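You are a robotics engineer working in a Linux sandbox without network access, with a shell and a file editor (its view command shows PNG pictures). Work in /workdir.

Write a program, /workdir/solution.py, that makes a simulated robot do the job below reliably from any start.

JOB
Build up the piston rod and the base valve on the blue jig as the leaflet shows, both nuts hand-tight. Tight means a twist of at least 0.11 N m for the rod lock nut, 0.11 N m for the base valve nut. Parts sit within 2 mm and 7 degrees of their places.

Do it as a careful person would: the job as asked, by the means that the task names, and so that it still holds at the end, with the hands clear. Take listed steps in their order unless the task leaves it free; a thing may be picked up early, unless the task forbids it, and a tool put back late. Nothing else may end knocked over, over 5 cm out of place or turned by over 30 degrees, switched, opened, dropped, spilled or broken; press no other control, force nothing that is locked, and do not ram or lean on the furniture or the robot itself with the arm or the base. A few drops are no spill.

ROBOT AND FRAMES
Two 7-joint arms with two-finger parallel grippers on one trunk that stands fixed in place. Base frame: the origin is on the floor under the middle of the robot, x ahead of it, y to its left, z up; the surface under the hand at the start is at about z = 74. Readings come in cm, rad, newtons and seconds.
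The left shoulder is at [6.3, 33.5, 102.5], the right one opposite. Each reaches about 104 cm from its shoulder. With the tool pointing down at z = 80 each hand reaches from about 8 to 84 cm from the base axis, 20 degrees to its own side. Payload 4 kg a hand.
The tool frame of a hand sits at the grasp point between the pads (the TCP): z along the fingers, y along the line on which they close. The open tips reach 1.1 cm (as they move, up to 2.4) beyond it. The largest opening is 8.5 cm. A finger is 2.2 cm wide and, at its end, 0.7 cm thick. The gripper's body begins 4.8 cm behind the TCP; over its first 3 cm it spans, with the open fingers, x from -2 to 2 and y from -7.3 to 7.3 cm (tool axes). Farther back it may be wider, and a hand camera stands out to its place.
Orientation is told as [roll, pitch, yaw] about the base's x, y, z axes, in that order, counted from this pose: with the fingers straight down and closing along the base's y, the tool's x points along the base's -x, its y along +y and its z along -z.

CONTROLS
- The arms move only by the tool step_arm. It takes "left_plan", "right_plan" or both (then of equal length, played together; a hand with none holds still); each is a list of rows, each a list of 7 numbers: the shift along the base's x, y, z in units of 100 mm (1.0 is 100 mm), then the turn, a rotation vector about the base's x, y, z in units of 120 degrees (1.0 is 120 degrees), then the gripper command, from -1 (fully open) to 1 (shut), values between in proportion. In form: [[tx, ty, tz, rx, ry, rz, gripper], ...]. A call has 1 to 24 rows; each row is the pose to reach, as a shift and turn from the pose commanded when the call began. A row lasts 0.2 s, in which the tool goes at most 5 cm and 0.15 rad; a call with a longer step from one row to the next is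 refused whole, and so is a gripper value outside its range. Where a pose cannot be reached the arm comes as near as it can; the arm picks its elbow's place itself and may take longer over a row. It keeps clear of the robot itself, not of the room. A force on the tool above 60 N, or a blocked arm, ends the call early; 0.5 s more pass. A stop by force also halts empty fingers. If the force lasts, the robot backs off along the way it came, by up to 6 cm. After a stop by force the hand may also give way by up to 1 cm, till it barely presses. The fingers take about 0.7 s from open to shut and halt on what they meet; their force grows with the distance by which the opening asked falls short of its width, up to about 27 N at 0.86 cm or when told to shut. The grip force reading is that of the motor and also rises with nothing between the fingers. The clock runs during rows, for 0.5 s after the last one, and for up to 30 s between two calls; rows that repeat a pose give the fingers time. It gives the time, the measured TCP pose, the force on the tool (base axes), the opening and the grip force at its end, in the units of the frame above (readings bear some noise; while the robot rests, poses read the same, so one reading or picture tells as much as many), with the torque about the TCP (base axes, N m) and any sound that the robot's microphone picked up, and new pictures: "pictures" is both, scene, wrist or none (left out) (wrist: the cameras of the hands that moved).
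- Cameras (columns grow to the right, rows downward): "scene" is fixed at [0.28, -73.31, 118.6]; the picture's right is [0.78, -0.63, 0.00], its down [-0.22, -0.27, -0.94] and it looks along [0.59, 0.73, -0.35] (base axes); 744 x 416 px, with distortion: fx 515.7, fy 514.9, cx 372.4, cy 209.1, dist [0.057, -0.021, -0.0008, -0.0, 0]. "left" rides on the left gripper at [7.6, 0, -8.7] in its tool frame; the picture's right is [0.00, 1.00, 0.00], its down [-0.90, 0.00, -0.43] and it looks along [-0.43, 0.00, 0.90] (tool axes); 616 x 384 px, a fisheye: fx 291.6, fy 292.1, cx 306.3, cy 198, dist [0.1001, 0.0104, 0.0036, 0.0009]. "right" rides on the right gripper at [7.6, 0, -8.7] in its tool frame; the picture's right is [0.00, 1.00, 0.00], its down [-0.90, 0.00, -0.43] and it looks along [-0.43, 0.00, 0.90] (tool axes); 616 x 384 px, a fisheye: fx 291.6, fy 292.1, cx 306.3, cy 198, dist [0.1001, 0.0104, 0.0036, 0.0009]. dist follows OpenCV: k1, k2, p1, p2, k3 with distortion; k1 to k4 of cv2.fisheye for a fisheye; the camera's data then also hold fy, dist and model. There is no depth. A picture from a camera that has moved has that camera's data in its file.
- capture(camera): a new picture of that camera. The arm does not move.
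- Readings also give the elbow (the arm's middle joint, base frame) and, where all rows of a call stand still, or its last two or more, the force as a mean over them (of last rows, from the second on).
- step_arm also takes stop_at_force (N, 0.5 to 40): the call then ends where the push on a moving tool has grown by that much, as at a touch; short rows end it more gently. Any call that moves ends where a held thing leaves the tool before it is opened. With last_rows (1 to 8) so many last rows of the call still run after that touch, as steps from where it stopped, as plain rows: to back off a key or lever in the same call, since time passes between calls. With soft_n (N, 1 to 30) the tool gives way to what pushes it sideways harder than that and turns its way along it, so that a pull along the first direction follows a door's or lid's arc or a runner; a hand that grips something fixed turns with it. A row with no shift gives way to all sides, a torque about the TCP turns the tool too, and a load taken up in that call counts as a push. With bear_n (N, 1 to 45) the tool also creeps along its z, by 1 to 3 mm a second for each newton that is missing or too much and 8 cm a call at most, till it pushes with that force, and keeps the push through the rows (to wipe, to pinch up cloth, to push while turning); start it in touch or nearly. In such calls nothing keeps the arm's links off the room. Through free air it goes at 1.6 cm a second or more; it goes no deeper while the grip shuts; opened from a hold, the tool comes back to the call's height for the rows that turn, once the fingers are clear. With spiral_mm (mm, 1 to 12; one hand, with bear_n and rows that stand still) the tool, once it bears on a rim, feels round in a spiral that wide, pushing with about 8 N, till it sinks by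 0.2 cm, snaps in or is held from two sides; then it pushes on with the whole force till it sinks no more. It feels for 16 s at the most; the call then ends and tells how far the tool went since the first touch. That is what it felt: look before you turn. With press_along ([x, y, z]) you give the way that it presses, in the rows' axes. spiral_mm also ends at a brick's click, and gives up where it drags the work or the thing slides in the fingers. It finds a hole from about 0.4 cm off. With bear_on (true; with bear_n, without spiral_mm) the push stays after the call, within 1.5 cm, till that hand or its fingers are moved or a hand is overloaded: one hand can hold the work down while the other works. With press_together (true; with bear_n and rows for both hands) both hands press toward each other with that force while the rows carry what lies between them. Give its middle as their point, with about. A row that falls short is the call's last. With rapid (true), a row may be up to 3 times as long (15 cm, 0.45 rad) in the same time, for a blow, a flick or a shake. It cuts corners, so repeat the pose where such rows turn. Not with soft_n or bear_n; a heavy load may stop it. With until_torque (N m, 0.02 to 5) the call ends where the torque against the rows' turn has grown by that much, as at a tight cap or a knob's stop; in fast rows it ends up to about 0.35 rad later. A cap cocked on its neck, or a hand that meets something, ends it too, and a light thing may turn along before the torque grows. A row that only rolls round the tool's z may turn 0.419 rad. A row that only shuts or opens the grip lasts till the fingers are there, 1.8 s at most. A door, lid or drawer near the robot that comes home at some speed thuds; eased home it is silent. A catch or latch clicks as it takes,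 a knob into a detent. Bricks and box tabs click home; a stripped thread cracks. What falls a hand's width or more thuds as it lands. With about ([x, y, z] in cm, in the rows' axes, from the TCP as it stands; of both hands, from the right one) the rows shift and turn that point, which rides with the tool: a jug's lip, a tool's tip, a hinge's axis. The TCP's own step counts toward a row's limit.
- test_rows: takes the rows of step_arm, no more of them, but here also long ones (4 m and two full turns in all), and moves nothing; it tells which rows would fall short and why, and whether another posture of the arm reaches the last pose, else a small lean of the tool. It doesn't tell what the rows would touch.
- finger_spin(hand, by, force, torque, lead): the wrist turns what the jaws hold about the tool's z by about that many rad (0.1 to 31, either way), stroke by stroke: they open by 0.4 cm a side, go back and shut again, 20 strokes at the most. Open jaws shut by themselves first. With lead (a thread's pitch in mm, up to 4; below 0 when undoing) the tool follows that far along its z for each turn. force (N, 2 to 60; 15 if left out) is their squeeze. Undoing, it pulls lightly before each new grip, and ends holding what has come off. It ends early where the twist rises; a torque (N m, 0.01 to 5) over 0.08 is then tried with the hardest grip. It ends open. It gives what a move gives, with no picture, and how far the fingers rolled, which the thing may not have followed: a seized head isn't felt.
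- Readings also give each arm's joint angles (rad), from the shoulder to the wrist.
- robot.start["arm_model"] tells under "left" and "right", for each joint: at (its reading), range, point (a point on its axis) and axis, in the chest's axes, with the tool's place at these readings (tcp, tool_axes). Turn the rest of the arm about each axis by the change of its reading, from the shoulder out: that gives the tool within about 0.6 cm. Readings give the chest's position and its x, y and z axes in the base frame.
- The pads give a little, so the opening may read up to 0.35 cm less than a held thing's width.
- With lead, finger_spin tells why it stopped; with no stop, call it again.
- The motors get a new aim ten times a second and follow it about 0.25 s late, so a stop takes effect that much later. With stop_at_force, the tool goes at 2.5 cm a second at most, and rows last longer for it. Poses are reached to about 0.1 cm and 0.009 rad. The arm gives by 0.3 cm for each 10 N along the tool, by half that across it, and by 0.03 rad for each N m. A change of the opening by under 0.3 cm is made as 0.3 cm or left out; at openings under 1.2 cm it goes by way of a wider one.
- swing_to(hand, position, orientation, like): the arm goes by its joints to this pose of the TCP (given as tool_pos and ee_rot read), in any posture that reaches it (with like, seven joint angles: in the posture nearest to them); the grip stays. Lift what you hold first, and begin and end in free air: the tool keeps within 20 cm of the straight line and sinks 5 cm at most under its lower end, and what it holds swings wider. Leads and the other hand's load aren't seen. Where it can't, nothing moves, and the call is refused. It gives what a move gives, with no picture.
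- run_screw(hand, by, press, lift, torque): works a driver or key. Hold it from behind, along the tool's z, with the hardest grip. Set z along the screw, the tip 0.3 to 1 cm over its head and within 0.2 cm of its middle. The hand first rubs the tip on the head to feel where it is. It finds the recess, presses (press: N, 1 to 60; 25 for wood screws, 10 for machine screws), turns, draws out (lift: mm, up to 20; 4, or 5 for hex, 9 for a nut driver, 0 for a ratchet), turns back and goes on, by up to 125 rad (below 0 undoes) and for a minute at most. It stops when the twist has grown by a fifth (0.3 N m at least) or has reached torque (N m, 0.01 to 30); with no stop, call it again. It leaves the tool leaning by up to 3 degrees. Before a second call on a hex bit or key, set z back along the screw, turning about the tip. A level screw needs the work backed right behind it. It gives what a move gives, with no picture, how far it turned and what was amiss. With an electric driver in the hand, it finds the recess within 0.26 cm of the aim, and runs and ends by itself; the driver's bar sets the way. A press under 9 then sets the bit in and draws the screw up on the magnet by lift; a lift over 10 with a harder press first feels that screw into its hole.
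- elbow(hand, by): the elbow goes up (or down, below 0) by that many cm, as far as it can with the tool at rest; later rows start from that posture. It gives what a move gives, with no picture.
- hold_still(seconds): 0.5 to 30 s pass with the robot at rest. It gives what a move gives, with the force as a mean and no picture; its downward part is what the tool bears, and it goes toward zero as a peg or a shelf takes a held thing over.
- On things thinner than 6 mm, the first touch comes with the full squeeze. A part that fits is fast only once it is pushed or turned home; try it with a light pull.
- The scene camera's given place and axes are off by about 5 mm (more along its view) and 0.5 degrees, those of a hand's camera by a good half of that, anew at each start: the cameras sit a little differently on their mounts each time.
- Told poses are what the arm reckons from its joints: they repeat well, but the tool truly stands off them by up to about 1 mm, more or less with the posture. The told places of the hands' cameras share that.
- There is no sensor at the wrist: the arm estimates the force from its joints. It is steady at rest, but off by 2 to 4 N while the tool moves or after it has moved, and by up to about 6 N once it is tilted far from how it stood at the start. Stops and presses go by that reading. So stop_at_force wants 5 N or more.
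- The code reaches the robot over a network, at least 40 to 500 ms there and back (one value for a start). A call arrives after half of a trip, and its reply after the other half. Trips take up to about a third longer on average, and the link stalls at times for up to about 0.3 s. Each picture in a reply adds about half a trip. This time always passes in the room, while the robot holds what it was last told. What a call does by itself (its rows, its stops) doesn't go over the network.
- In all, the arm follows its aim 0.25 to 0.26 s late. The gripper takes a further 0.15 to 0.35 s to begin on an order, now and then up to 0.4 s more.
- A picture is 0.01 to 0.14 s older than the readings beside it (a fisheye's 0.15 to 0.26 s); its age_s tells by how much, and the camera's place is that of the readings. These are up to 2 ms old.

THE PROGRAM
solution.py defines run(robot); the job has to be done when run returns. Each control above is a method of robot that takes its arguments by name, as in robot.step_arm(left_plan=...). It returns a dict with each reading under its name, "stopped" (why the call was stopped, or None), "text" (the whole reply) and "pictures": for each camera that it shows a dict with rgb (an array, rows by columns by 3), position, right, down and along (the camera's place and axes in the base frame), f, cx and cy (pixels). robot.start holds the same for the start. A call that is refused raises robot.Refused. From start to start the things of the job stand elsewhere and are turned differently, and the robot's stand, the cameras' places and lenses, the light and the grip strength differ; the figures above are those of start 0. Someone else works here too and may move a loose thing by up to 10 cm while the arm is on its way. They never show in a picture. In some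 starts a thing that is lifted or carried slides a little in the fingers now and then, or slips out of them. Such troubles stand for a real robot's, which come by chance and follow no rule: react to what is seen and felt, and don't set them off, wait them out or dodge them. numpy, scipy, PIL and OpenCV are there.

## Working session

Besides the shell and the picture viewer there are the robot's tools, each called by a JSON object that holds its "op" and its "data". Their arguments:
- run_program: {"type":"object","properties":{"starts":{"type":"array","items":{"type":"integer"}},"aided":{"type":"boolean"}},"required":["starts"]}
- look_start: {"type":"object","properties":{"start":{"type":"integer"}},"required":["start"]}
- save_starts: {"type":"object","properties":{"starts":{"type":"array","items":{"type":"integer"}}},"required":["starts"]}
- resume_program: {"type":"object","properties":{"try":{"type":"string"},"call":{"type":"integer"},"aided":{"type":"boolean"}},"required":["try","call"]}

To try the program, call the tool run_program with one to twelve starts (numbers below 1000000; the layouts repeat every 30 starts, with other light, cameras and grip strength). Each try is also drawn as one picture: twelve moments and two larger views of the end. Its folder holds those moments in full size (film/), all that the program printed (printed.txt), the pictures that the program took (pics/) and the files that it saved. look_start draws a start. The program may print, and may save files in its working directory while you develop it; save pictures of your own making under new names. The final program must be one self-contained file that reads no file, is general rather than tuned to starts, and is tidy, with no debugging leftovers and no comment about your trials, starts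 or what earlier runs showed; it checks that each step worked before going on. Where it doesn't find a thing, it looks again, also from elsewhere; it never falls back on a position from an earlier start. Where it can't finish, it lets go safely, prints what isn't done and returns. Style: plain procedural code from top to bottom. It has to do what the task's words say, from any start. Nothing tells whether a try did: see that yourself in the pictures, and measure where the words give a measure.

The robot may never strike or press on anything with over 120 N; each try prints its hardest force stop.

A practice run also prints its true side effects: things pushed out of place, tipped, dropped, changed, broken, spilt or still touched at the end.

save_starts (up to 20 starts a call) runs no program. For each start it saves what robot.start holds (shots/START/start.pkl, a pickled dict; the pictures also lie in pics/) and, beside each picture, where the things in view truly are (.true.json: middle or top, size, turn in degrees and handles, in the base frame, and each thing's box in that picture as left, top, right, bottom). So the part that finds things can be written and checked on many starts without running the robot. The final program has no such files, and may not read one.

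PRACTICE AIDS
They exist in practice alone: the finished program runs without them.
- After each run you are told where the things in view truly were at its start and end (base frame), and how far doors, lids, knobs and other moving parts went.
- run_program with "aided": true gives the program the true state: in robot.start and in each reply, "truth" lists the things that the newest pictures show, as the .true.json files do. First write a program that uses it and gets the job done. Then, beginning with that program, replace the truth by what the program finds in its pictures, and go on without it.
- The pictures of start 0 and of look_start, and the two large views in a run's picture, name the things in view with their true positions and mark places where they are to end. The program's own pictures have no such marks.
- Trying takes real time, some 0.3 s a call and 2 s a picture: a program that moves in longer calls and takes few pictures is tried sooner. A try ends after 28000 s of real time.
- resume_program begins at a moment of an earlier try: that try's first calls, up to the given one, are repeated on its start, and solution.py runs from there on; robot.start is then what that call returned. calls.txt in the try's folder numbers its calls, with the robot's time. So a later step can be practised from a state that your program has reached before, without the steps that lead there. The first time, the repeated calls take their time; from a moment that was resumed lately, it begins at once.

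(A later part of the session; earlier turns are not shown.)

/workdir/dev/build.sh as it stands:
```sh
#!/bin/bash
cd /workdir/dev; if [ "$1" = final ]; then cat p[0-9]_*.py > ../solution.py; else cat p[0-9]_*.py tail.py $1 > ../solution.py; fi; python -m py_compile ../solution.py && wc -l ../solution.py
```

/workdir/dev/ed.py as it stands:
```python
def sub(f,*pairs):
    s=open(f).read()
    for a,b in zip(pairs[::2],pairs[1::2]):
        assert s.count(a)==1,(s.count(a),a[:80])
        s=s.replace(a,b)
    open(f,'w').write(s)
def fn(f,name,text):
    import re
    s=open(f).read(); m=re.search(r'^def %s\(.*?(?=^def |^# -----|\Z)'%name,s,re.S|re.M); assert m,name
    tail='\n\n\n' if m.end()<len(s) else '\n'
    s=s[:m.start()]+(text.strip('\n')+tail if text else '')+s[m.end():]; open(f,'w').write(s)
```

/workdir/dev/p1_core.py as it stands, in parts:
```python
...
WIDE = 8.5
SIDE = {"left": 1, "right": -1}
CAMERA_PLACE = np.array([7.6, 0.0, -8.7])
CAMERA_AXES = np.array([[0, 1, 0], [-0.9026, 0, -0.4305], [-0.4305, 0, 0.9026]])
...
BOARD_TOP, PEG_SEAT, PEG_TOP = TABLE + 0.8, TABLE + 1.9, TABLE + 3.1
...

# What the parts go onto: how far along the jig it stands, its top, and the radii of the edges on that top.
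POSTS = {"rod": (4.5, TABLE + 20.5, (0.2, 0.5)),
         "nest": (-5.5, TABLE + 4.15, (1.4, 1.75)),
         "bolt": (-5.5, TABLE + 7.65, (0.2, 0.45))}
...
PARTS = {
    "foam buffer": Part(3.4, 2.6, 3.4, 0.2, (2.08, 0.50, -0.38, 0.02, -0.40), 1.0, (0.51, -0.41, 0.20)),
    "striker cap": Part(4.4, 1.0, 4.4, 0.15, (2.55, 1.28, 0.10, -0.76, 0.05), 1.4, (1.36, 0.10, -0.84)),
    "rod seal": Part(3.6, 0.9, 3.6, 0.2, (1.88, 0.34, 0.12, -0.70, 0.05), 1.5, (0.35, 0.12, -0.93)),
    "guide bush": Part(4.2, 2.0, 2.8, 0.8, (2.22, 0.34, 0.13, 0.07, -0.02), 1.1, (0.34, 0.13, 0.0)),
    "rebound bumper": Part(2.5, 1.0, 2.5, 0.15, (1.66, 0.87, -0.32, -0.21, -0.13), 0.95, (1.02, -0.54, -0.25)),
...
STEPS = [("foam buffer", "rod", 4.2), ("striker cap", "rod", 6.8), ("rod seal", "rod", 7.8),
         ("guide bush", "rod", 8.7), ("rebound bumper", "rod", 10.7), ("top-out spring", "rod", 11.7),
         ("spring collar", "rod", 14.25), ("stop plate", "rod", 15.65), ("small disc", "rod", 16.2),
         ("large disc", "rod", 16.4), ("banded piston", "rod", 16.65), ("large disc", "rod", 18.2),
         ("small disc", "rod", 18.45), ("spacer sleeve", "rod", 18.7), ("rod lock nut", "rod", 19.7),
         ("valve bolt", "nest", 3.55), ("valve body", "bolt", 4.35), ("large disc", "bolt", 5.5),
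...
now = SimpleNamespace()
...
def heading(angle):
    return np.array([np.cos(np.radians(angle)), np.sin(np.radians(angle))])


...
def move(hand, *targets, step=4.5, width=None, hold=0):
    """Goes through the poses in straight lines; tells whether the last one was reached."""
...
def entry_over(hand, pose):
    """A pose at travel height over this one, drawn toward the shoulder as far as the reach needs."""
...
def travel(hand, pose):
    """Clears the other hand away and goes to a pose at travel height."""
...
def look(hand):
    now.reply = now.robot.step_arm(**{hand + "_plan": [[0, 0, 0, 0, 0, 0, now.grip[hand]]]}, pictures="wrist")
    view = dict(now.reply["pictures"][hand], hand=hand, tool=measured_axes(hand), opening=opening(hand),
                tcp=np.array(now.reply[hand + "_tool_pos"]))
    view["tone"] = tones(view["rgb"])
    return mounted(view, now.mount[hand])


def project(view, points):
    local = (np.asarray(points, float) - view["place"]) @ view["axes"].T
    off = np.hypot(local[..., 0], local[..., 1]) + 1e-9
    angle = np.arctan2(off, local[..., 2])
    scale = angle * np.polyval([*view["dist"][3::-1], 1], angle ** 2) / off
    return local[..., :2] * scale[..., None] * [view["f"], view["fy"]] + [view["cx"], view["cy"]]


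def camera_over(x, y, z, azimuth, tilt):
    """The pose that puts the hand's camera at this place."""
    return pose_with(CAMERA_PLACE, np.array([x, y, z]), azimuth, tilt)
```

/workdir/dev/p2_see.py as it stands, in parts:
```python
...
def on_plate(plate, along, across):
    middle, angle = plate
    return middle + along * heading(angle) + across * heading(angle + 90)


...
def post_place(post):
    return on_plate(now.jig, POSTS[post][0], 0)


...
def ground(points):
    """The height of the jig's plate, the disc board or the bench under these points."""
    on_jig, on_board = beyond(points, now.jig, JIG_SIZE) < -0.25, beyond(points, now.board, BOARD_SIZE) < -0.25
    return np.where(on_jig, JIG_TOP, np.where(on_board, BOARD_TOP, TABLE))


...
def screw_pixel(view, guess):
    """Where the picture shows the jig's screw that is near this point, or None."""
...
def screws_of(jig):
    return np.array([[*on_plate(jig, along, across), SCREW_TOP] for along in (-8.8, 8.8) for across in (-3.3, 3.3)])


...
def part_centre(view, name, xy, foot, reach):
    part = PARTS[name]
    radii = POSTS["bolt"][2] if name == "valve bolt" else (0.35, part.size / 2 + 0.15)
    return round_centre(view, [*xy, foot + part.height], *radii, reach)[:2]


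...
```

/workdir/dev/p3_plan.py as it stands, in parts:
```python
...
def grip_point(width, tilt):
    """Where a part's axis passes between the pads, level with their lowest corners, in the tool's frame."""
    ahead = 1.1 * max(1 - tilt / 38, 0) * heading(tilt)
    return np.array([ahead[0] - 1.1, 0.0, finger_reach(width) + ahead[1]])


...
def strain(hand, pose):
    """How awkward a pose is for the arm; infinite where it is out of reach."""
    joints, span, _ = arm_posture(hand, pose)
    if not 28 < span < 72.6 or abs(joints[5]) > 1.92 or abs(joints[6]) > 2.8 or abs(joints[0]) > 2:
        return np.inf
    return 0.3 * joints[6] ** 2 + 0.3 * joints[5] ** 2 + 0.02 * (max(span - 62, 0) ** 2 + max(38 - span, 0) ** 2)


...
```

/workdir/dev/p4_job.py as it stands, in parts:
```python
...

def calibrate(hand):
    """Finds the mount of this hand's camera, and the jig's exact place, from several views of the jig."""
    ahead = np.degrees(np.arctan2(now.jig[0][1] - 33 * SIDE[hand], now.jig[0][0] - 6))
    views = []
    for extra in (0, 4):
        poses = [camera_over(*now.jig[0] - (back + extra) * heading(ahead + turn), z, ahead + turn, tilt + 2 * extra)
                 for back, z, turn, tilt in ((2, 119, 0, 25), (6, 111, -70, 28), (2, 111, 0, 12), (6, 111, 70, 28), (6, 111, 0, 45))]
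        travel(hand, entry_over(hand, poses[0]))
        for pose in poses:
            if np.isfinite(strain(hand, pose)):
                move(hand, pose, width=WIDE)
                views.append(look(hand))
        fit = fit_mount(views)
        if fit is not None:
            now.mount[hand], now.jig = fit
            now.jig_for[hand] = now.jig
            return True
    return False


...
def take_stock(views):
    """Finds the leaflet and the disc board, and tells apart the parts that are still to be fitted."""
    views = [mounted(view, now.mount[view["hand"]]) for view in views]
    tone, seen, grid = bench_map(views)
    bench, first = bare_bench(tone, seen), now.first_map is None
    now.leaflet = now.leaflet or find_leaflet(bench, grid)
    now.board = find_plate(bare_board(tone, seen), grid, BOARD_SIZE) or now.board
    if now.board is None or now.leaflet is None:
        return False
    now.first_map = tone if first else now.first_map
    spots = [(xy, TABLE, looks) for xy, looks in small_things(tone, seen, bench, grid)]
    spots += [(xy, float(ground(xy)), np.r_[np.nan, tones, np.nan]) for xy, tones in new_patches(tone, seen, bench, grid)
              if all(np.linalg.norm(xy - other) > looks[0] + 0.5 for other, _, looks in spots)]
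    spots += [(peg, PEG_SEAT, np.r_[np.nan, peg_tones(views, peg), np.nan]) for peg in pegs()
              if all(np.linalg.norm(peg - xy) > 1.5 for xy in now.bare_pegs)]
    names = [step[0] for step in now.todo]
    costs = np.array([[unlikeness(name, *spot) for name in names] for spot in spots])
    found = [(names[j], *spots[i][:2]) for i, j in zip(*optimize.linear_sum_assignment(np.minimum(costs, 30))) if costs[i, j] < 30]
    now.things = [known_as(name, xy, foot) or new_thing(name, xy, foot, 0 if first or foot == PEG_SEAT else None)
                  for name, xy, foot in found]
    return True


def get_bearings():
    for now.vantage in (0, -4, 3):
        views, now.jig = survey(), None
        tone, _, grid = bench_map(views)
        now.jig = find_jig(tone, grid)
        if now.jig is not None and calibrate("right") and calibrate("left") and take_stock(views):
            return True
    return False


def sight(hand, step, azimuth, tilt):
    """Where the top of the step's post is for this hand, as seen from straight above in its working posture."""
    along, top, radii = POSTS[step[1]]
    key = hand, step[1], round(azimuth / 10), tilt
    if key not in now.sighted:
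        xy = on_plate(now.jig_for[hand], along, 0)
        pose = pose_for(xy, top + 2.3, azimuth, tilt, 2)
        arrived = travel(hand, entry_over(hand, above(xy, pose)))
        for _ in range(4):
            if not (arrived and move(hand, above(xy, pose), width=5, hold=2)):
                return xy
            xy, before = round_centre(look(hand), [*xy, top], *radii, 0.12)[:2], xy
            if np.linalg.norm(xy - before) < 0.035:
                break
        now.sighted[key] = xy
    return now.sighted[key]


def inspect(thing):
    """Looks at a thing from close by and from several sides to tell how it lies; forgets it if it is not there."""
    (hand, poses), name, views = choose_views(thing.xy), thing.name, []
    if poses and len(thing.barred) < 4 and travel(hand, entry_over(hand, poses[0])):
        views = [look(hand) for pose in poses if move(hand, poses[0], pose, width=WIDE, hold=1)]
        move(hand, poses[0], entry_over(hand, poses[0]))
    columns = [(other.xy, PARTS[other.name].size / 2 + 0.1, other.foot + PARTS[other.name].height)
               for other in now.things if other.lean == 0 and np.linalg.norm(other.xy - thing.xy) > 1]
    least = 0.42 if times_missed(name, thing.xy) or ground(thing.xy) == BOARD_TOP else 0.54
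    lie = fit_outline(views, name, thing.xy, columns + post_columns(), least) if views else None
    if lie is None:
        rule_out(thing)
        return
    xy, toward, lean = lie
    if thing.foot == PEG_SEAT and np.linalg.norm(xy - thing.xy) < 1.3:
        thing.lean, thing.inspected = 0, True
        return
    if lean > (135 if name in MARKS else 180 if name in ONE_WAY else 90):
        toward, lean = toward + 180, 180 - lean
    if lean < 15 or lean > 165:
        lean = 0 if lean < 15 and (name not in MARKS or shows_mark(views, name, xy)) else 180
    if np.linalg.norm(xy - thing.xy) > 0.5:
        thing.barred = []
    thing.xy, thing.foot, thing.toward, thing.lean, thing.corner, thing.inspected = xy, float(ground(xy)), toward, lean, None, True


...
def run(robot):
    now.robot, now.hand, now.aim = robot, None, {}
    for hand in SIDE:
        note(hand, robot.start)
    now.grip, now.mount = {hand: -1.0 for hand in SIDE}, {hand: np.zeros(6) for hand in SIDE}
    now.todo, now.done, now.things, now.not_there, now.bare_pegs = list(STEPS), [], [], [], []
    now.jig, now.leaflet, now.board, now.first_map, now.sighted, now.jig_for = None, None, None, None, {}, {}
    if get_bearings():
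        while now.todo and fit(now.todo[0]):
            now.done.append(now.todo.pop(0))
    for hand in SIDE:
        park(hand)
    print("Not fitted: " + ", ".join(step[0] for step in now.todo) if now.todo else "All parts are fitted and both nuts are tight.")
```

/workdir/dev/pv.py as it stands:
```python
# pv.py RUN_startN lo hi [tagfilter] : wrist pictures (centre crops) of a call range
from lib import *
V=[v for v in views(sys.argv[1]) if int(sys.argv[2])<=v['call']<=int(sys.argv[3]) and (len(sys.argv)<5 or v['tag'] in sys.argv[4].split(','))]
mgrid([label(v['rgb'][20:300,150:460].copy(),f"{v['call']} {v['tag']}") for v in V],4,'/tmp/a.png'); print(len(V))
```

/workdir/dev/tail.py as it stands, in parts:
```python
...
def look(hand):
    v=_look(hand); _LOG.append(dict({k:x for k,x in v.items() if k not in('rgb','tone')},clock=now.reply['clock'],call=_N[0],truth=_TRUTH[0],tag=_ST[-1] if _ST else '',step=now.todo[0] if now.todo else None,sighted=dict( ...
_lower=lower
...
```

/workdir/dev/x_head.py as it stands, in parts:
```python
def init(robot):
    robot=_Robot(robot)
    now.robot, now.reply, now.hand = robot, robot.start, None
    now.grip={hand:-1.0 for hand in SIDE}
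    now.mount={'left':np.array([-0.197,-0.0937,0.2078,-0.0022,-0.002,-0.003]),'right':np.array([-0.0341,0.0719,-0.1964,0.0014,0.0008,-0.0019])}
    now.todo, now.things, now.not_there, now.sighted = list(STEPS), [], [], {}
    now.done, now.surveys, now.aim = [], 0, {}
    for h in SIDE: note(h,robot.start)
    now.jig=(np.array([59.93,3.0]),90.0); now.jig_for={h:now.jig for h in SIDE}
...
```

```bash
cd /workdir/dev; for d in ../runs/040_* ../runs/037_*; do echo -n "${d: -3} "; grep "fit_mount" $d/trace.txt | sed 's/.*-> //; s/  */ /g' | tr '\n' ' '; echo; done | cut -c1-260; grep "offset_in_hand" ../runs/040_start375/trace.txt | sed 's/  */ /g; s/post.*->//' | cut -c1-100 | head -20
```

```text
360 ([ 0.02 0.11 0.14 0.01 -0. -0.01],([59.96 2.95],90.21)) ([ 0.28 -0.07 -0.78 -0. -0. -0.01],([59.93 3.04],90.10)) 
363 ([-0.18 -0.01 -0.36 -0. 0. -0. ],([60.03 -7.02],90.02)) ([-0.01 0.13 0.28 -0. -0. -0.01],([59.99 -6.98],90.08)) 
364 ([-0.22 0.18 0.02 -0. -0. -0. ],([60.02 13. ],89.94)) ([-0.06 -0.03 0.17 -0. -0.01 -0. ],([60.03 12.98],90.00)) 
365 ([-0.09 0.34 -0.28 0. -0. -0. ],([59.89 -7.14],90.25)) ([-0.15 -0.09 0.1 -0.01 -0. 0. ],([60.02 -6.98],89.87)) 
368 ([ 0.3 0.02 -0.19 -0. -0. -0. ],([60.14 -6.97],89.83)) ([ 0.49 -0.3 -0.06 -0. -0. -0. ],([60.1 -6.97],90.15)) 
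373 ([-0.35 -0.05 0.42 -0. -0. -0. ],([60. 3.03],90.01)) ([-0.11 -0.18 0.48 -0. 0. 0. ],([59.99 3.01],89.94)) 
374 ([ 0.43 0.18 0.2 -0. -0. -0. ],([64.97 -6.91],89.94)) ([ 0.5 0.23 -0.65 -0. -0. -0. ],([65.02 -6.97],89.86)) 
375 ([-0.25 -0.29 0.17 -0.01 0. 0. ],([ 64.99 -11.97],89.93)) ([ 0.07 -0.02 0.13 -0. 0. -0. ],([ 65.31 -11.69],89.87)) 
376 ([-0.31 0.07 0.28 -0. -0. -0. ],([ 65.1 -12.01],89.97)) ([ 0.3 -0.01 -0.19 0. -0. -0. ],([ 65. -11.95],89.99)) 
378 ([-0.16 0.15 0.13 0. -0.01 0. ],([64.99 -1.97],89.87)) ([-0.04 0.12 -0.01 -0. 0. -0. ],([64.99 -2. ],90.05)) 
380 ([ 0.09 -0.03 0.33 -0.01 -0. -0. ],([60. 2.95],90.06)) ([ 0.1 0.15 -0.04 -0.01 -0. -0. ],([60.04 3.03],89.75)) 
381 ([-0.22 -0.03 0.06 -0. -0. -0.01],([ 59.94 -11.95],90.11)) ([-0.21 0.4 -0.25 0.01 -0. -0. ],([ 59.91 -11.93],90.17)) 
306 ([ 0.42 0.35 -0.63 -0. -0. -0. ],([64.97 -1.96],90.17)) ([-0.16 0.09 -0.13 0. 0. -0. ],([65. -1.94],90.18)) 
307 ([ 0.07 0.35 0.09 -0. -0. -0. ],([60. 3.03],89.98)) ([-0.03 0.19 0.07 0. 0. -0.01],([60.07 3.05],90.48)) 
310 ([-0.11 0.03 0.11 0. -0. -0. ],([64.88 2.94],90.08)) ([ 0.02 -0.1 -0.33 -0. 0. -0. ],([64.9 3.12],90.02)) 
311 None ([ 0.05 -0.14 0.11 -0.01 -0. -0. ],([70.01 2.99],90.07)) ([0.22 0.26 0.01 0. 0. 0. ],([70. 3.01],89.91)) 
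312 ([-0.06 0.01 0.34 -0. 0.01 -0. ],([60.04 3.02],89.88)) ([-0.31 0.04 0.67 0. -0. -0. ],([59.97 2.96],90.11)) 
314 ([ 0.37 0.23 -0.69 -0. 0. -0.01],([64.98 -7. ],90.19)) ([ 0.17 -0.34 0.27 0. -0.01 0. ],([65.03 -6.89],89.97)) 
316 ([-0.26 0.15 0.74 0. -0. -0. ],([ 64.98 -12.06],90.04)) ([ 0.37 -0.02 -0.36 -0. 0. -0. ],([ 64.83 -12.2 ],89.72)) 
319 ([-0.05 -0.22 0.29 0. 0. -0. ],([60.01 3.06],90.04)) ([-0.15 0.37 0.4 -0. 0. 0. ],([59.98 2.98],89.93)) 
331 ([ 0.56 -0.16 -0.06 -0. -0.01 -0. ],([ 65.04 -12. ],89.87)) ([-0.2 -0. -0.06 -0.01 -0. -0. ],([ 65.02 -11.9 ],89.88)) 
332 ([ 0.38 -0.03 -0.12 0. -0. -0. ],([65.12 -6.98],90.24)) ([ 0.1 0.03 -0.7 -0. 0. -0.01],([64.93 -6.89],90.11)) 
339 ([-0.08 0.01 0.53 0. -0. 0.01],([64.91 -1.97],90.07)) ([-0.12 0.11 0.37 -0.01 0. -0. ],([64.98 -2. ],89.90)) 
347 ([ 0.39 -0.22 -0.7 0. 0. -0. ],([60.08 3.07],89.90)) ([ 0.05 0.02 0.77 -0. -0.01 -0.01],([60.1 2.95],89.95)) 
 67 154.0 offset_in_hand (<foam buffer [51.18 12.74] right t38 50/20  [-0.04 0.05]
 90 208.9 offset_in_hand (<striker cap [77.81 15.05] right t38 30/20  [0.1 0.07]
 120 276.0 offset_in_hand (<rod seal [61.2 16.81] left t38 -20/-30  [0.23 0.3 ]
 148 341.0 offset_in_hand (<guide bush [ 76.93 -18.05] right t38 10/20  [0.02 0.04]
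 172 398.8 offset_in_hand (<rebound bumper [ 44.85 -11.22] left t38 -50/-30  [0.19 0.32]
 196 459.2 offset_in_hand (<top-out spring [ 56.78 -11.79] right t38 0/20  [-0.06 0.03]
 220 524.0 offset_in_hand (<spring collar [83.21 25.69] left t38 -10/-30  [0.21 0.29]
 244 577.4 offset_in_hand (<stop plate [ 68.14 -38.8 ] right t38 0/20  [-0.06 0.02]
 303 703.5 offset_in_hand (<small disc [ 71.5 -28.15] right t38 -10/20  [-0.04 0.02]
 323 748.0 offset_in_hand (<large disc [ 73.46 -40.49] right t38 0/20  [-0.05 0.02]
 400 942.2 offset_in_hand (<banded piston [63.75 10.1 ] left t38 -20/-30  [0.21 0.31]
 421 990.9 offset_in_hand (<large disc [ 75.13 -35.19] right t38 0/20  [-0.04 0.01]
 480 1152.4 offset_in_hand (<small disc [ 58.34 -15.65] right t38 0/20  [0.02 0.01]
 553 1333.5 offset_in_hand (<spacer sleeve [ 56.95 -19.23] right t38 0/20  [-0.01 0.03]
 658 1576.9 offset_in_hand (<rod lock nut [55.59 -0.66] right t0 17/20  [-0.01 0.02]
 816 1869.5 offset_in_hand (<valve bolt [ 55.87 -34.94] right t38 31/-0  [0.05 0.02]
 842 1929.2 offset_in_hand (<valve body [ 52.36 -20.99] right t38 50/20  [-0.02 0.03]
 862 1981.3 offset_in_hand (<large disc [ 76.84 -29.81] right t38 -40/20  [-0.03 0.01]
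 896 2048.5 offset_in_hand (<cone spring [ 51.36 -11.17] right t0 30/30  [-0.01 0.02]
 927 2110.5 offset_in_hand (<base valve nut [ 62.91 -47.73] right t0 -15/-0  [-0. 0.03]
```

```bash
cd /workdir/dev; cat lib.py; cat e44.py | head -30; grep -n "jig_for" p?_*.py tail.py x8.py x9.py e45.py e46.py
```

```text
import glob as _g
for _f in sorted(_g.glob('/workdir/dev/p[0-9]_*.py')): exec(compile(open(_f).read(),_f,'exec'))
from dio import views,grid as mgrid
import pickle,glob,sys,json
from PIL import Image
def crop(v,xy,z,half=3,n=200):
    g=level_grid(xy,(half,half),2*half/n,z)[::-1,::-1][:n,:n]; p=project(v,g).astype(np.float32)
    return cv2.remap(v['rgb'],p[...,0],p[...,1],cv2.INTER_CUBIC)
def label(im,s):
    im=np.ascontiguousarray(im); cv2.putText(im,s,(2,11),0,.38,(255,255,0),1); return im
import re,time
def restore(run):
    L=open(f'/workdir/runs/{run}/trace.txt').read().split('\n'); num=lambda s:[float(x) for x in re.findall(r'-?\d+\.?\d*(?:e-?\d+)?',s)]
    f=[num(l.split('->')[1]) for l in L if 'fit_mount' in l and 'None' not in l]; now.jig=(np.array(f[-1][6:8]),f[-1][8])
    s=[l for l in L if ' stock ' in l][0].split(' stock ')[1]; a,b=s.split(' board '); b,c=b.split(' leaflet ')
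    now.board=(np.array(num(b)[:2]),num(b)[2]); now.leaflet=num(c); now.done=[]; now.todo=list(STEPS); now.hand=None
    now.things=[new_thing(n.strip(),np.array(num(x)),PEG_SEAT if PARTS[n.strip()].lift<0 else TABLE,0) for n,x in re.findall(r'([a-z -]+)\[(.*?)\]',a)]
from ins import *
import lib
from multiprocessing import Pool
src=open('p2_see.py').read(); src=src[src.index('def fit_outline'):]
src=src[:src.index('    if -best.fun < least')]+'''    inside = [sample(view, grid)[0][shape & mask[2] > 0] for view, shape, mask in zip(views, shapes(best.x,2), masks)]
    tone=np.median(np.vstack(inside), axis=0) if sum(map(len,inside)) else np.zeros(3)
    xy,toward,lean=lie_of(best.x)
    return (xy, *leaning(toward,lean)), -best.fun, tone-PARTS[name].spot[1:4]
'''
exec(src.replace('def fit_outline','def raw'),lib.__dict__)
D=load(sys.argv[1])
def f(i):
    st,k,vs=D[i]; vs=prep(vs); name,guess,_=vs[0]['target']
    cols=[c for c in vs[0]['cols'] if c[2]<78.19]+post_columns()
    fit,s,dt=lib.raw(vs,name,guess,cols,0); return i,fit,s,dt
if __name__=='__main__':
    with Pool(2) as p: R=p.map(f,range(len(D)))
    pickle.dump(R,open('/tmp/r44b.pkl','wb')); ims=[]
    for i,fit,s,dt in R:
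        st,k,vs=D[i]; c=np.linalg.norm(dt*[1,1,.5])
        if s<.56 or c>.28 or vs[0]['fit'] is None:
            prep(vs[:1]); im=tile(st,k,vs,fit,n=80,extra=.8); cv2.putText(im,f's{s:.2f} c{c:.2f} {dt}',(2,76),0,.38,(255,255,0),1); ims.append(im)
    print(len(ims)); mgrid(ims,4,'/tmp/a.png')
p4_job.py:38:            now.jig_for[hand] = now.jig
p4_job.py:120:        xy = on_plate(now.jig_for[hand], along, 0)
p4_job.py:442:    now.jig, now.leaflet, now.board, now.first_map, now.sighted, now.jig_for = None, None, None, None, {}, {}
x8.py:11:    now.todo, now.things, now.not_there, now.sighted, now.jig_for = list(STEPS), [], [], {}, {}
```

```bash
cd /workdir/dev; cat dio.py | head -40; du -sh ../runs; df -h /workdir | tail -1
```

```text
import pickle,glob,numpy as np,cv2
from PIL import Image
from p1_core import tones
np.set_printoptions(precision=2,suppress=True,linewidth=220)
def views(run):
    run=run if '/' in run else '/workdir/runs/'+run
    L=pickle.load(open(run+'/views.pkl','rb')); P={}
    for f in glob.glob(run+'/pics/*.png'):
        if 'scene' in f: continue
        a=np.array(Image.open(f).convert('RGB')); P[int(a.astype(np.int64).sum())]=(a,f)
    out=[]
    for v in L:
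        if v['sum'] in P: v['rgb'],v['file']=P[v['sum']]; v['tone']=tones(v['rgb']); out.append(v)
    return out
def grid(ims,cols,out):
    h=max(i.shape[0] for i in ims); w=max(i.shape[1] for i in ims)
    W=np.zeros((h*((len(ims)+cols-1)//cols),w*cols,3),np.uint8)
    for k,i in enumerate(ims):
        if i.ndim==2: i=np.dstack([i]*3)
        W[k//cols*h:k//cols*h+i.shape[0],k%cols*w:k%cols*w+i.shape[1]]=np.clip(i,0,255)
    Image.fromarray(W).save(out)
6.0G	../runs
/dev/vda        252G  8.7G   73G  11% /
```

```bash
cd /workdir/dev; cat > /tmp/ed1.py <<'EOF'
import sys; sys.path.insert(0,'/workdir/dev')
from ed import *
fn('p2_see.py','fit_mount','''
def fit_mounts(views):
    """The hand cameras' mounts and the jig's place that best explain where the views show its screws, or None."""
    def unpack(values):
        return dict(zip(SIDE, values[:12].reshape(2, 6))), (values[12:14], values[14])

    def misses(values):
        mounts, jig = unpack(values)
        pixels = [project(mounted(view, mounts), screws_of(jig)[k]) - pixel for view, k, pixel in sightings]
        return np.r_[np.ravel(pixels), values[:12] * np.repeat([1, 50, 1, 50], 3)]

    values = np.r_[np.zeros(12), now.jig[0], now.jig[1]]
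    for _ in range(3):
        mounts, jig = unpack(values)
        sightings = [(view, k, screw_pixel(mounted(view, mounts), screw))
                     for view in views for k, screw in enumerate(screws_of(jig))]
        sightings = [sighting for sighting in sightings if sighting[2] is not None]
        if len(sightings) < 4:
            return None
        fit = optimize.least_squares(misses, values, x_scale="jac", loss="soft_l1", f_scale=0.5)
        values = fit.x
    fewest = min(sum(view["hand"] == hand for view, _, _ in sightings) for hand in SIDE)
    return unpack(values) if fewest >= 8 and np.median(np.abs(fit.fun)) < 0.6 else None
''')
fn('p1_core.py','mounted','''
def mounted(view, mounts):
    """The view with its camera placed by the tool's pose and by the correction of that hand's mount."""
    mount = mounts[view["hand"]]
    axes = CAMERA_AXES @ Rotation.from_rotvec(mount[3:]).as_matrix().T @ view["tool"].T
    return dict(view, axes=axes, place=view["tcp"] + view["tool"] @ (CAMERA_PLACE + mount[:3]))
''')
sub('p1_core.py','return mounted(view, now.mount[hand])','return mounted(view, now.mounts)')
fn('p4_job.py','calibrate','''
def calibrate():
    """Finds the hand cameras' mounts and the jig's exact place from several views of the jig; tells whether that worked."""
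    views, middle = [], now.jig[0]
    for extra in (0, 4, 8):
        for hand in ("right", "left"):
            ahead = np.degrees(np.arctan2(middle[1] - 33 * SIDE[hand], middle[0] - 6))
            poses = [camera_over(*middle - (back + extra) * heading(ahead + turn), z, ahead + turn, tilt + 2 * extra)
                     for back, z, turn, tilt in JIG_VIEWS]
            travel(hand, entry_over(hand, poses[0]))
            views += [look(hand) for pose in poses if np.isfinite(strain(hand, pose)) and move(hand, pose, width=WIDE)]
        fit = fit_mounts(views)
        if fit is not None:
            now.mounts, now.jig = fit
            return True
    return False
''')
sub('p1_core.py','''# What the parts go onto''','''# The camera's places for looking at the jig: how far short of it, how high, how far round it, and the hand's tilt.
JIG_VIEWS = (2, 119, 0, 25), (6, 111, -70, 28), (2, 111, 0, 12), (6, 111, 70, 28), (6, 111, 0, 45)

# What the parts go onto''')
sub('p4_job.py','mounted(view, now.mount[view["hand"]])','mounted(view, now.mounts)',
 'calibrate("right") and calibrate("left")','calibrate()',
 '''    along, top, radii = POSTS[step[1]]
''','''    _, top, radii = POSTS[step[1]]
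''','xy = on_plate(now.jig_for[hand], along, 0)','xy = post_place(step[1])',
 'now.grip, now.mount =','now.grip, now.mounts =',
 'now.sighted, now.jig_for = None, None, None, None, {}, {}','now.sighted = None, None, None, None, {}')
EOF
python /tmp/ed1.py; grep -n "now.mount\b\|fit_mount\b" *.py | cut -c1-90 | grep -v "^e[0-9]"
cat > e47.py <<'EOF'
from lib import *
from multiprocessing import Pool
def f(run):
    V=views(run); 
    cal=[v for v in V if v['tag']=='' and v['call']<70 and v['jig'] is not None]
    now.jig=cal[0]['jig']; old=V[-1]['mount']
    t=time.time(); fit=fit_mounts(cal); t=time.time()-t
    if fit is None: return run[-12:]+' None'
    new,jig=fit; true=np.round((jig[0]-[0,3])/5)*5+[0,3]
    s=f'{run[-12:]} n{len(cal)} jig err {jig[0]-true} {jig[1]-90:.2f} t{t:.0f}'
    for hand in SIDE:
        H=[v for v in V if v['tag']=='offset_in_hand' and v['hand']==hand and v['step'][0] in('striker cap','guide bush','spring collar','banded piston','stop plate','small disc','large disc','valve body','rebound bumper')][:5]
        for M in (old,new):
            o=[]
            for v in H:
                v=mounted(v,M); p=PARTS[v['step'][0]]; tilt=np.degrees(np.arctan2(v['tool'][2,0],-v['tool'][2,2]))
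                pl=v['tcp']+v['tool']@grip_point(p.width,tilt)
                c=part_centre(v,v['step'][0],pl[:2],pl[2]-p.lift,0.6); o.append((c-pl[:2])@v['tool'][:2,1])
            s+=' %5.2f'%np.median(o) if o else '    - '
        s+=' |'
    return s
if __name__=='__main__':
    R=sorted(glob.glob('/workdir/runs/040_*')+glob.glob('/workdir/runs/037_*'))
    with Pool(2) as p:
        for s in p.imap(f,R): print(s,flush=True)
EOF
python e47.py
```

```text
data_run.py:4:    now.grip={h:-1. for h in SIDE}; now.mount={h:np.zeros(6) for h in SIDE}
lib.py:14:    f=[num(l.split('->')[1]) for l in L if 'fit_mount' in l and 'None' not in l]
sv.py:6:    V,S=surveys(run); restore(run); now.mount=V[-1]['mount']; now.not_there=[]; no
sv.py:8:    return [mounted(v,now.mount[v['hand']]) for v in s]
tail.py:34:for _n in ('choose','fit_mount','take_stock','sight','part_centre','face_share'
tail.py:37:    v=_look(hand); _LOG.append(dict({k:x for k,x in v.items() if k not in('rgb'
x1.py:6:    now.mount={'left':np.array([-0.197,-0.0937,0.2078,-0.0022,-0.002,-0.003]),'rig
x2.py:6:    now.mount={'left':np.array([-0.197,-0.0937,0.2078,-0.0022,-0.002,-0.003]),'rig
x2.py:23:    now.mount[h]=np.zeros(6); calibrate(h)
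x3.py:6:    now.mount={'left':np.array([-0.197,-0.0937,0.2078,-0.0022,-0.002,-0.003]),'rig
x3.py:20:    now.mount[h]=np.zeros(6); calibrate(h)
x4.py:6:    now.mount={'left':np.array([-0.197,-0.0937,0.2078,-0.0022,-0.002,-0.003]),'rig
x4.py:20:    now.mount[h]=np.zeros(6); calibrate(h)
x5.py:2:    h='left'; now.mount[h]=np.zeros(6); out=[]; T=lambda: now.reply[h+'_wrist_torq
x6.py:2:    h='left' if pose_of('left')[2]<100 else 'right'; now.mount[h]=np.zeros(6); out
x7.py:7:    now.mount={h:np.zeros(6) for h in SIDE}; now.leaflet=now.board=None
x8.py:10:    now.grip, now.mount = {hand: -1.0 for hand in SIDE}, {hand: np.zeros(6) for h
x_head.py:6:    now.mount={'left':np.array([-0.197,-0.0937,0.2078,-0.0022,-0.002,-0.003]),
037_start306 n10 jig err [-0.01  0.05] 0.19 t1  0.08  0.09 | -0.03 -0.02 |
037_start307 n10 jig err [0.04 0.04] 0.26 t1  0.11  0.10 | -0.06  0.01 |
037_start310 n10 jig err [-0.11  0.02] 0.10 t1 -0.08 -0.08 |  0.05  0.07 |
037_start311 n13 jig err [0. 0.] 0.00 t1  0.03  0.03 |  0.05  0.03 |
037_start312 n10 jig err [ 0.   -0.01] -0.03 t1  0.12  0.09 |  0.06  0.04 |
037_start314 n10 jig err [0.   0.05] 0.07 t1    -     -  |  0.06  0.07 |
037_start316 n8 jig err [-0.02 -0.06] -0.16 t1  0.26  0.08 |    -     -  |
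037_start319 n10 jig err [-0.    0.02] -0.04 t1  0.09  0.10 |  0.04  0.01 |
037_start331 n8 jig err [0.04 0.  ] -0.13 t1 -0.10 -0.04 | -0.01 -0.01 |
037_start332 n10 jig err [0.03 0.07] 0.15 t1 -0.03 -0.09 |  0.08  0.03 |
037_start339 n10 jig err [-0.06  0.01] -0.02 t1  0.02  0.06 |  0.12  0.11 |
037_start347 n10 jig err [0.09 0.01] -0.10 t1  0.05  0.07 | -0.01 -0.02 |
040_start360 n10 jig err [-0.05 -0.01] 0.15 t1  0.03  0.03 |  0.05  0.05 |
040_start363 n10 jig err [ 0.01 -0.  ] 0.05 t1 -0.04 -0.06 | -0.04 -0.04 |
040_start364 n10 jig err [ 0.03 -0.01] -0.03 t1  0.03  0.03 |  0.06  0.06 |
040_start365 n10 jig err [-0.06 -0.06] 0.11 t1 -0.06 -0.00 |  0.14  0.17 |
040_start368 n10 jig err [0.12 0.03] 0.03 t1 -0.07 -0.10 | -0.03 -0.01 |
040_start373 n10 jig err [-0.01  0.02] -0.03 t1  0.05  0.06 | -0.01 -0.02 |
040_start374 n10 jig err [-0.01  0.06] -0.10 t1 -0.00  0.01 |  0.02  0.01 |
040_start375 n8 jig err [-0.01  0.03] -0.10 t1 -0.37  0.02 | -0.03 -0.03 |
040_start376 n8 jig err [ 0.1  -0.01] -0.01 t1  0.00 -0.00 | -0.01  0.00 |
040_start378 n10 jig err [-0.01  0.02] -0.03 t1  0.05  0.05 | -0.02 -0.01 |
040_start380 n10 jig err [ 0.01 -0.02] -0.06 t1 -0.08 -0.05 |  0.02  0.02 |
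040_start381 n10 jig err [-0.07  0.06] 0.14 t1  0.12  0.11 | -0.07 -0.06 |
```

```bash
cd /workdir/dev; cat > /tmp/ed1.py <<'EOF'
import sys; sys.path.insert(0,'/workdir/dev')
from ed import *
sub('p4_job.py','''    if thing.foot == PEG_SEAT and np.linalg.norm(xy - thing.xy) < 1.3:
        thing.lean, thing.inspected = 0, True
        return
''','''    shift = np.linalg.norm(xy - thing.xy)
    if thing.foot == PEG_SEAT and shift < 1.3:
        thing.lean, thing.inspected = 0, True
        return
''','''    if np.linalg.norm(xy - thing.xy) > 0.5:
        thing.barred = []
    thing.xy, thing.foot, thing.toward, thing.lean, thing.corner, thing.inspected = xy, float(ground(xy)), toward, lean, None, True
''','''    if shift > 0.5:
        thing.barred = []
    thing.xy, thing.foot, thing.corner, thing.inspected = xy, float(ground(xy)), None, True
    thing.toward, thing.lean = toward, lean if shift < 4 else None
''')
sub('tail.py',"'fit_mount',","'fit_mounts',","mount=dict(now.mount)","mount=dict(now.mounts)")
sub('x8.py',"now.grip, now.mount =","now.grip, now.mounts =","now.sighted, now.jig_for = list(STEPS), [], [], {}, {}","now.sighted = list(STEPS), [], [], {}")
sub('sv.py',"now.mount=V","now.mounts=V","mounted(v,now.mount[v['hand']])","mounted(v,now.mounts)")
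sub('lib.py',"now.jig=(np.array(f[-1][6:8]),f[-1][8])","now.jig=(np.array(f[-1][-3:-1]),f[-1][-1])")
EOF
python /tmp/ed1.py; grep -n "mount" ins.py pv.py x9.py e45.py e46.py e39.py | cut -c1-160; cat x9.py
```

```text
_P=0.33; _DROPS={}
_rng=[None]
_carry0=carry
def _drop_note(plan,kind):
    _DROPS[len(now.done)]=_DROPS.get(len(now.done),0)+1; _t(f'DROP {plan.thing.name} {kind} {pose_of(plan.hand)}')
def carry(plan,goal):
    if _rng[0] is None: _rng[0]=np.random.default_rng(int(now.robot.start['pictures']['scene']['rgb'][::7,::7].sum()))
    rng=_rng[0]; h=plan.hand
    if _ST[-1]=='put_on' and len(now.done) not in _DROPS and rng.random()<_P*(1.5 if plan.thing.name in ONE_WAY else .8):
        way=way_between(h,pose_of(h),goal,plan.width,PARTS[plan.thing.name].size/2)
        if way is not None:
            path=line_through([pose_of(h),*way],3,7.5); k=int(rng.integers(len(path)))
            move(h,*path[:k+1],step=3.1)
            p=pose_of(h); q=p+[0,0,1,0,rng.uniform(-60,15)]
            if np.isfinite(way_cost(h,[p,q],[plan.width+2],blocks_for(h))): move(h,q)
            if holds(plan):
                move(h,shifted(pose_of(h),*rng.uniform(-1.5,1.5,2)),step=1,width=plan.width+2); _drop_note(plan,'carry'); move(h,shifted(pose_of(h),dz=3)); jaws(h,0)
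            return False
    return _carry0(plan,goal)
def _over(n):
    f=globals()[n]
    def g(plan,step):
        rng=_rng[0]; h=plan.hand
        if len(now.done) not in _DROPS and rng.random()<(.25 if n=='screw_on' else .05):
            p=pose_of(h); move(h,shifted(p,*rng.normal(0,.05 if n=='screw_on' else .5,2))); jaws(h,plan.width+2); _drop_note(plan,'over'); move(h,shifted(p,dz=4)); jaws(h,0); move(h,shifted(p,dz=4)); 
            if n=='thread_on': jaws(h,0); return False
            jaws(h,3); move(h,shifted(p,dz=1.5)); jaws(h,0)
        return f(plan,step)
    globals()[n]=g
_over('thread_on'); _over('screw_on')
```

```bash
cd /workdir/dev; ./build.sh
```

```text
1495 ../solution.py
```

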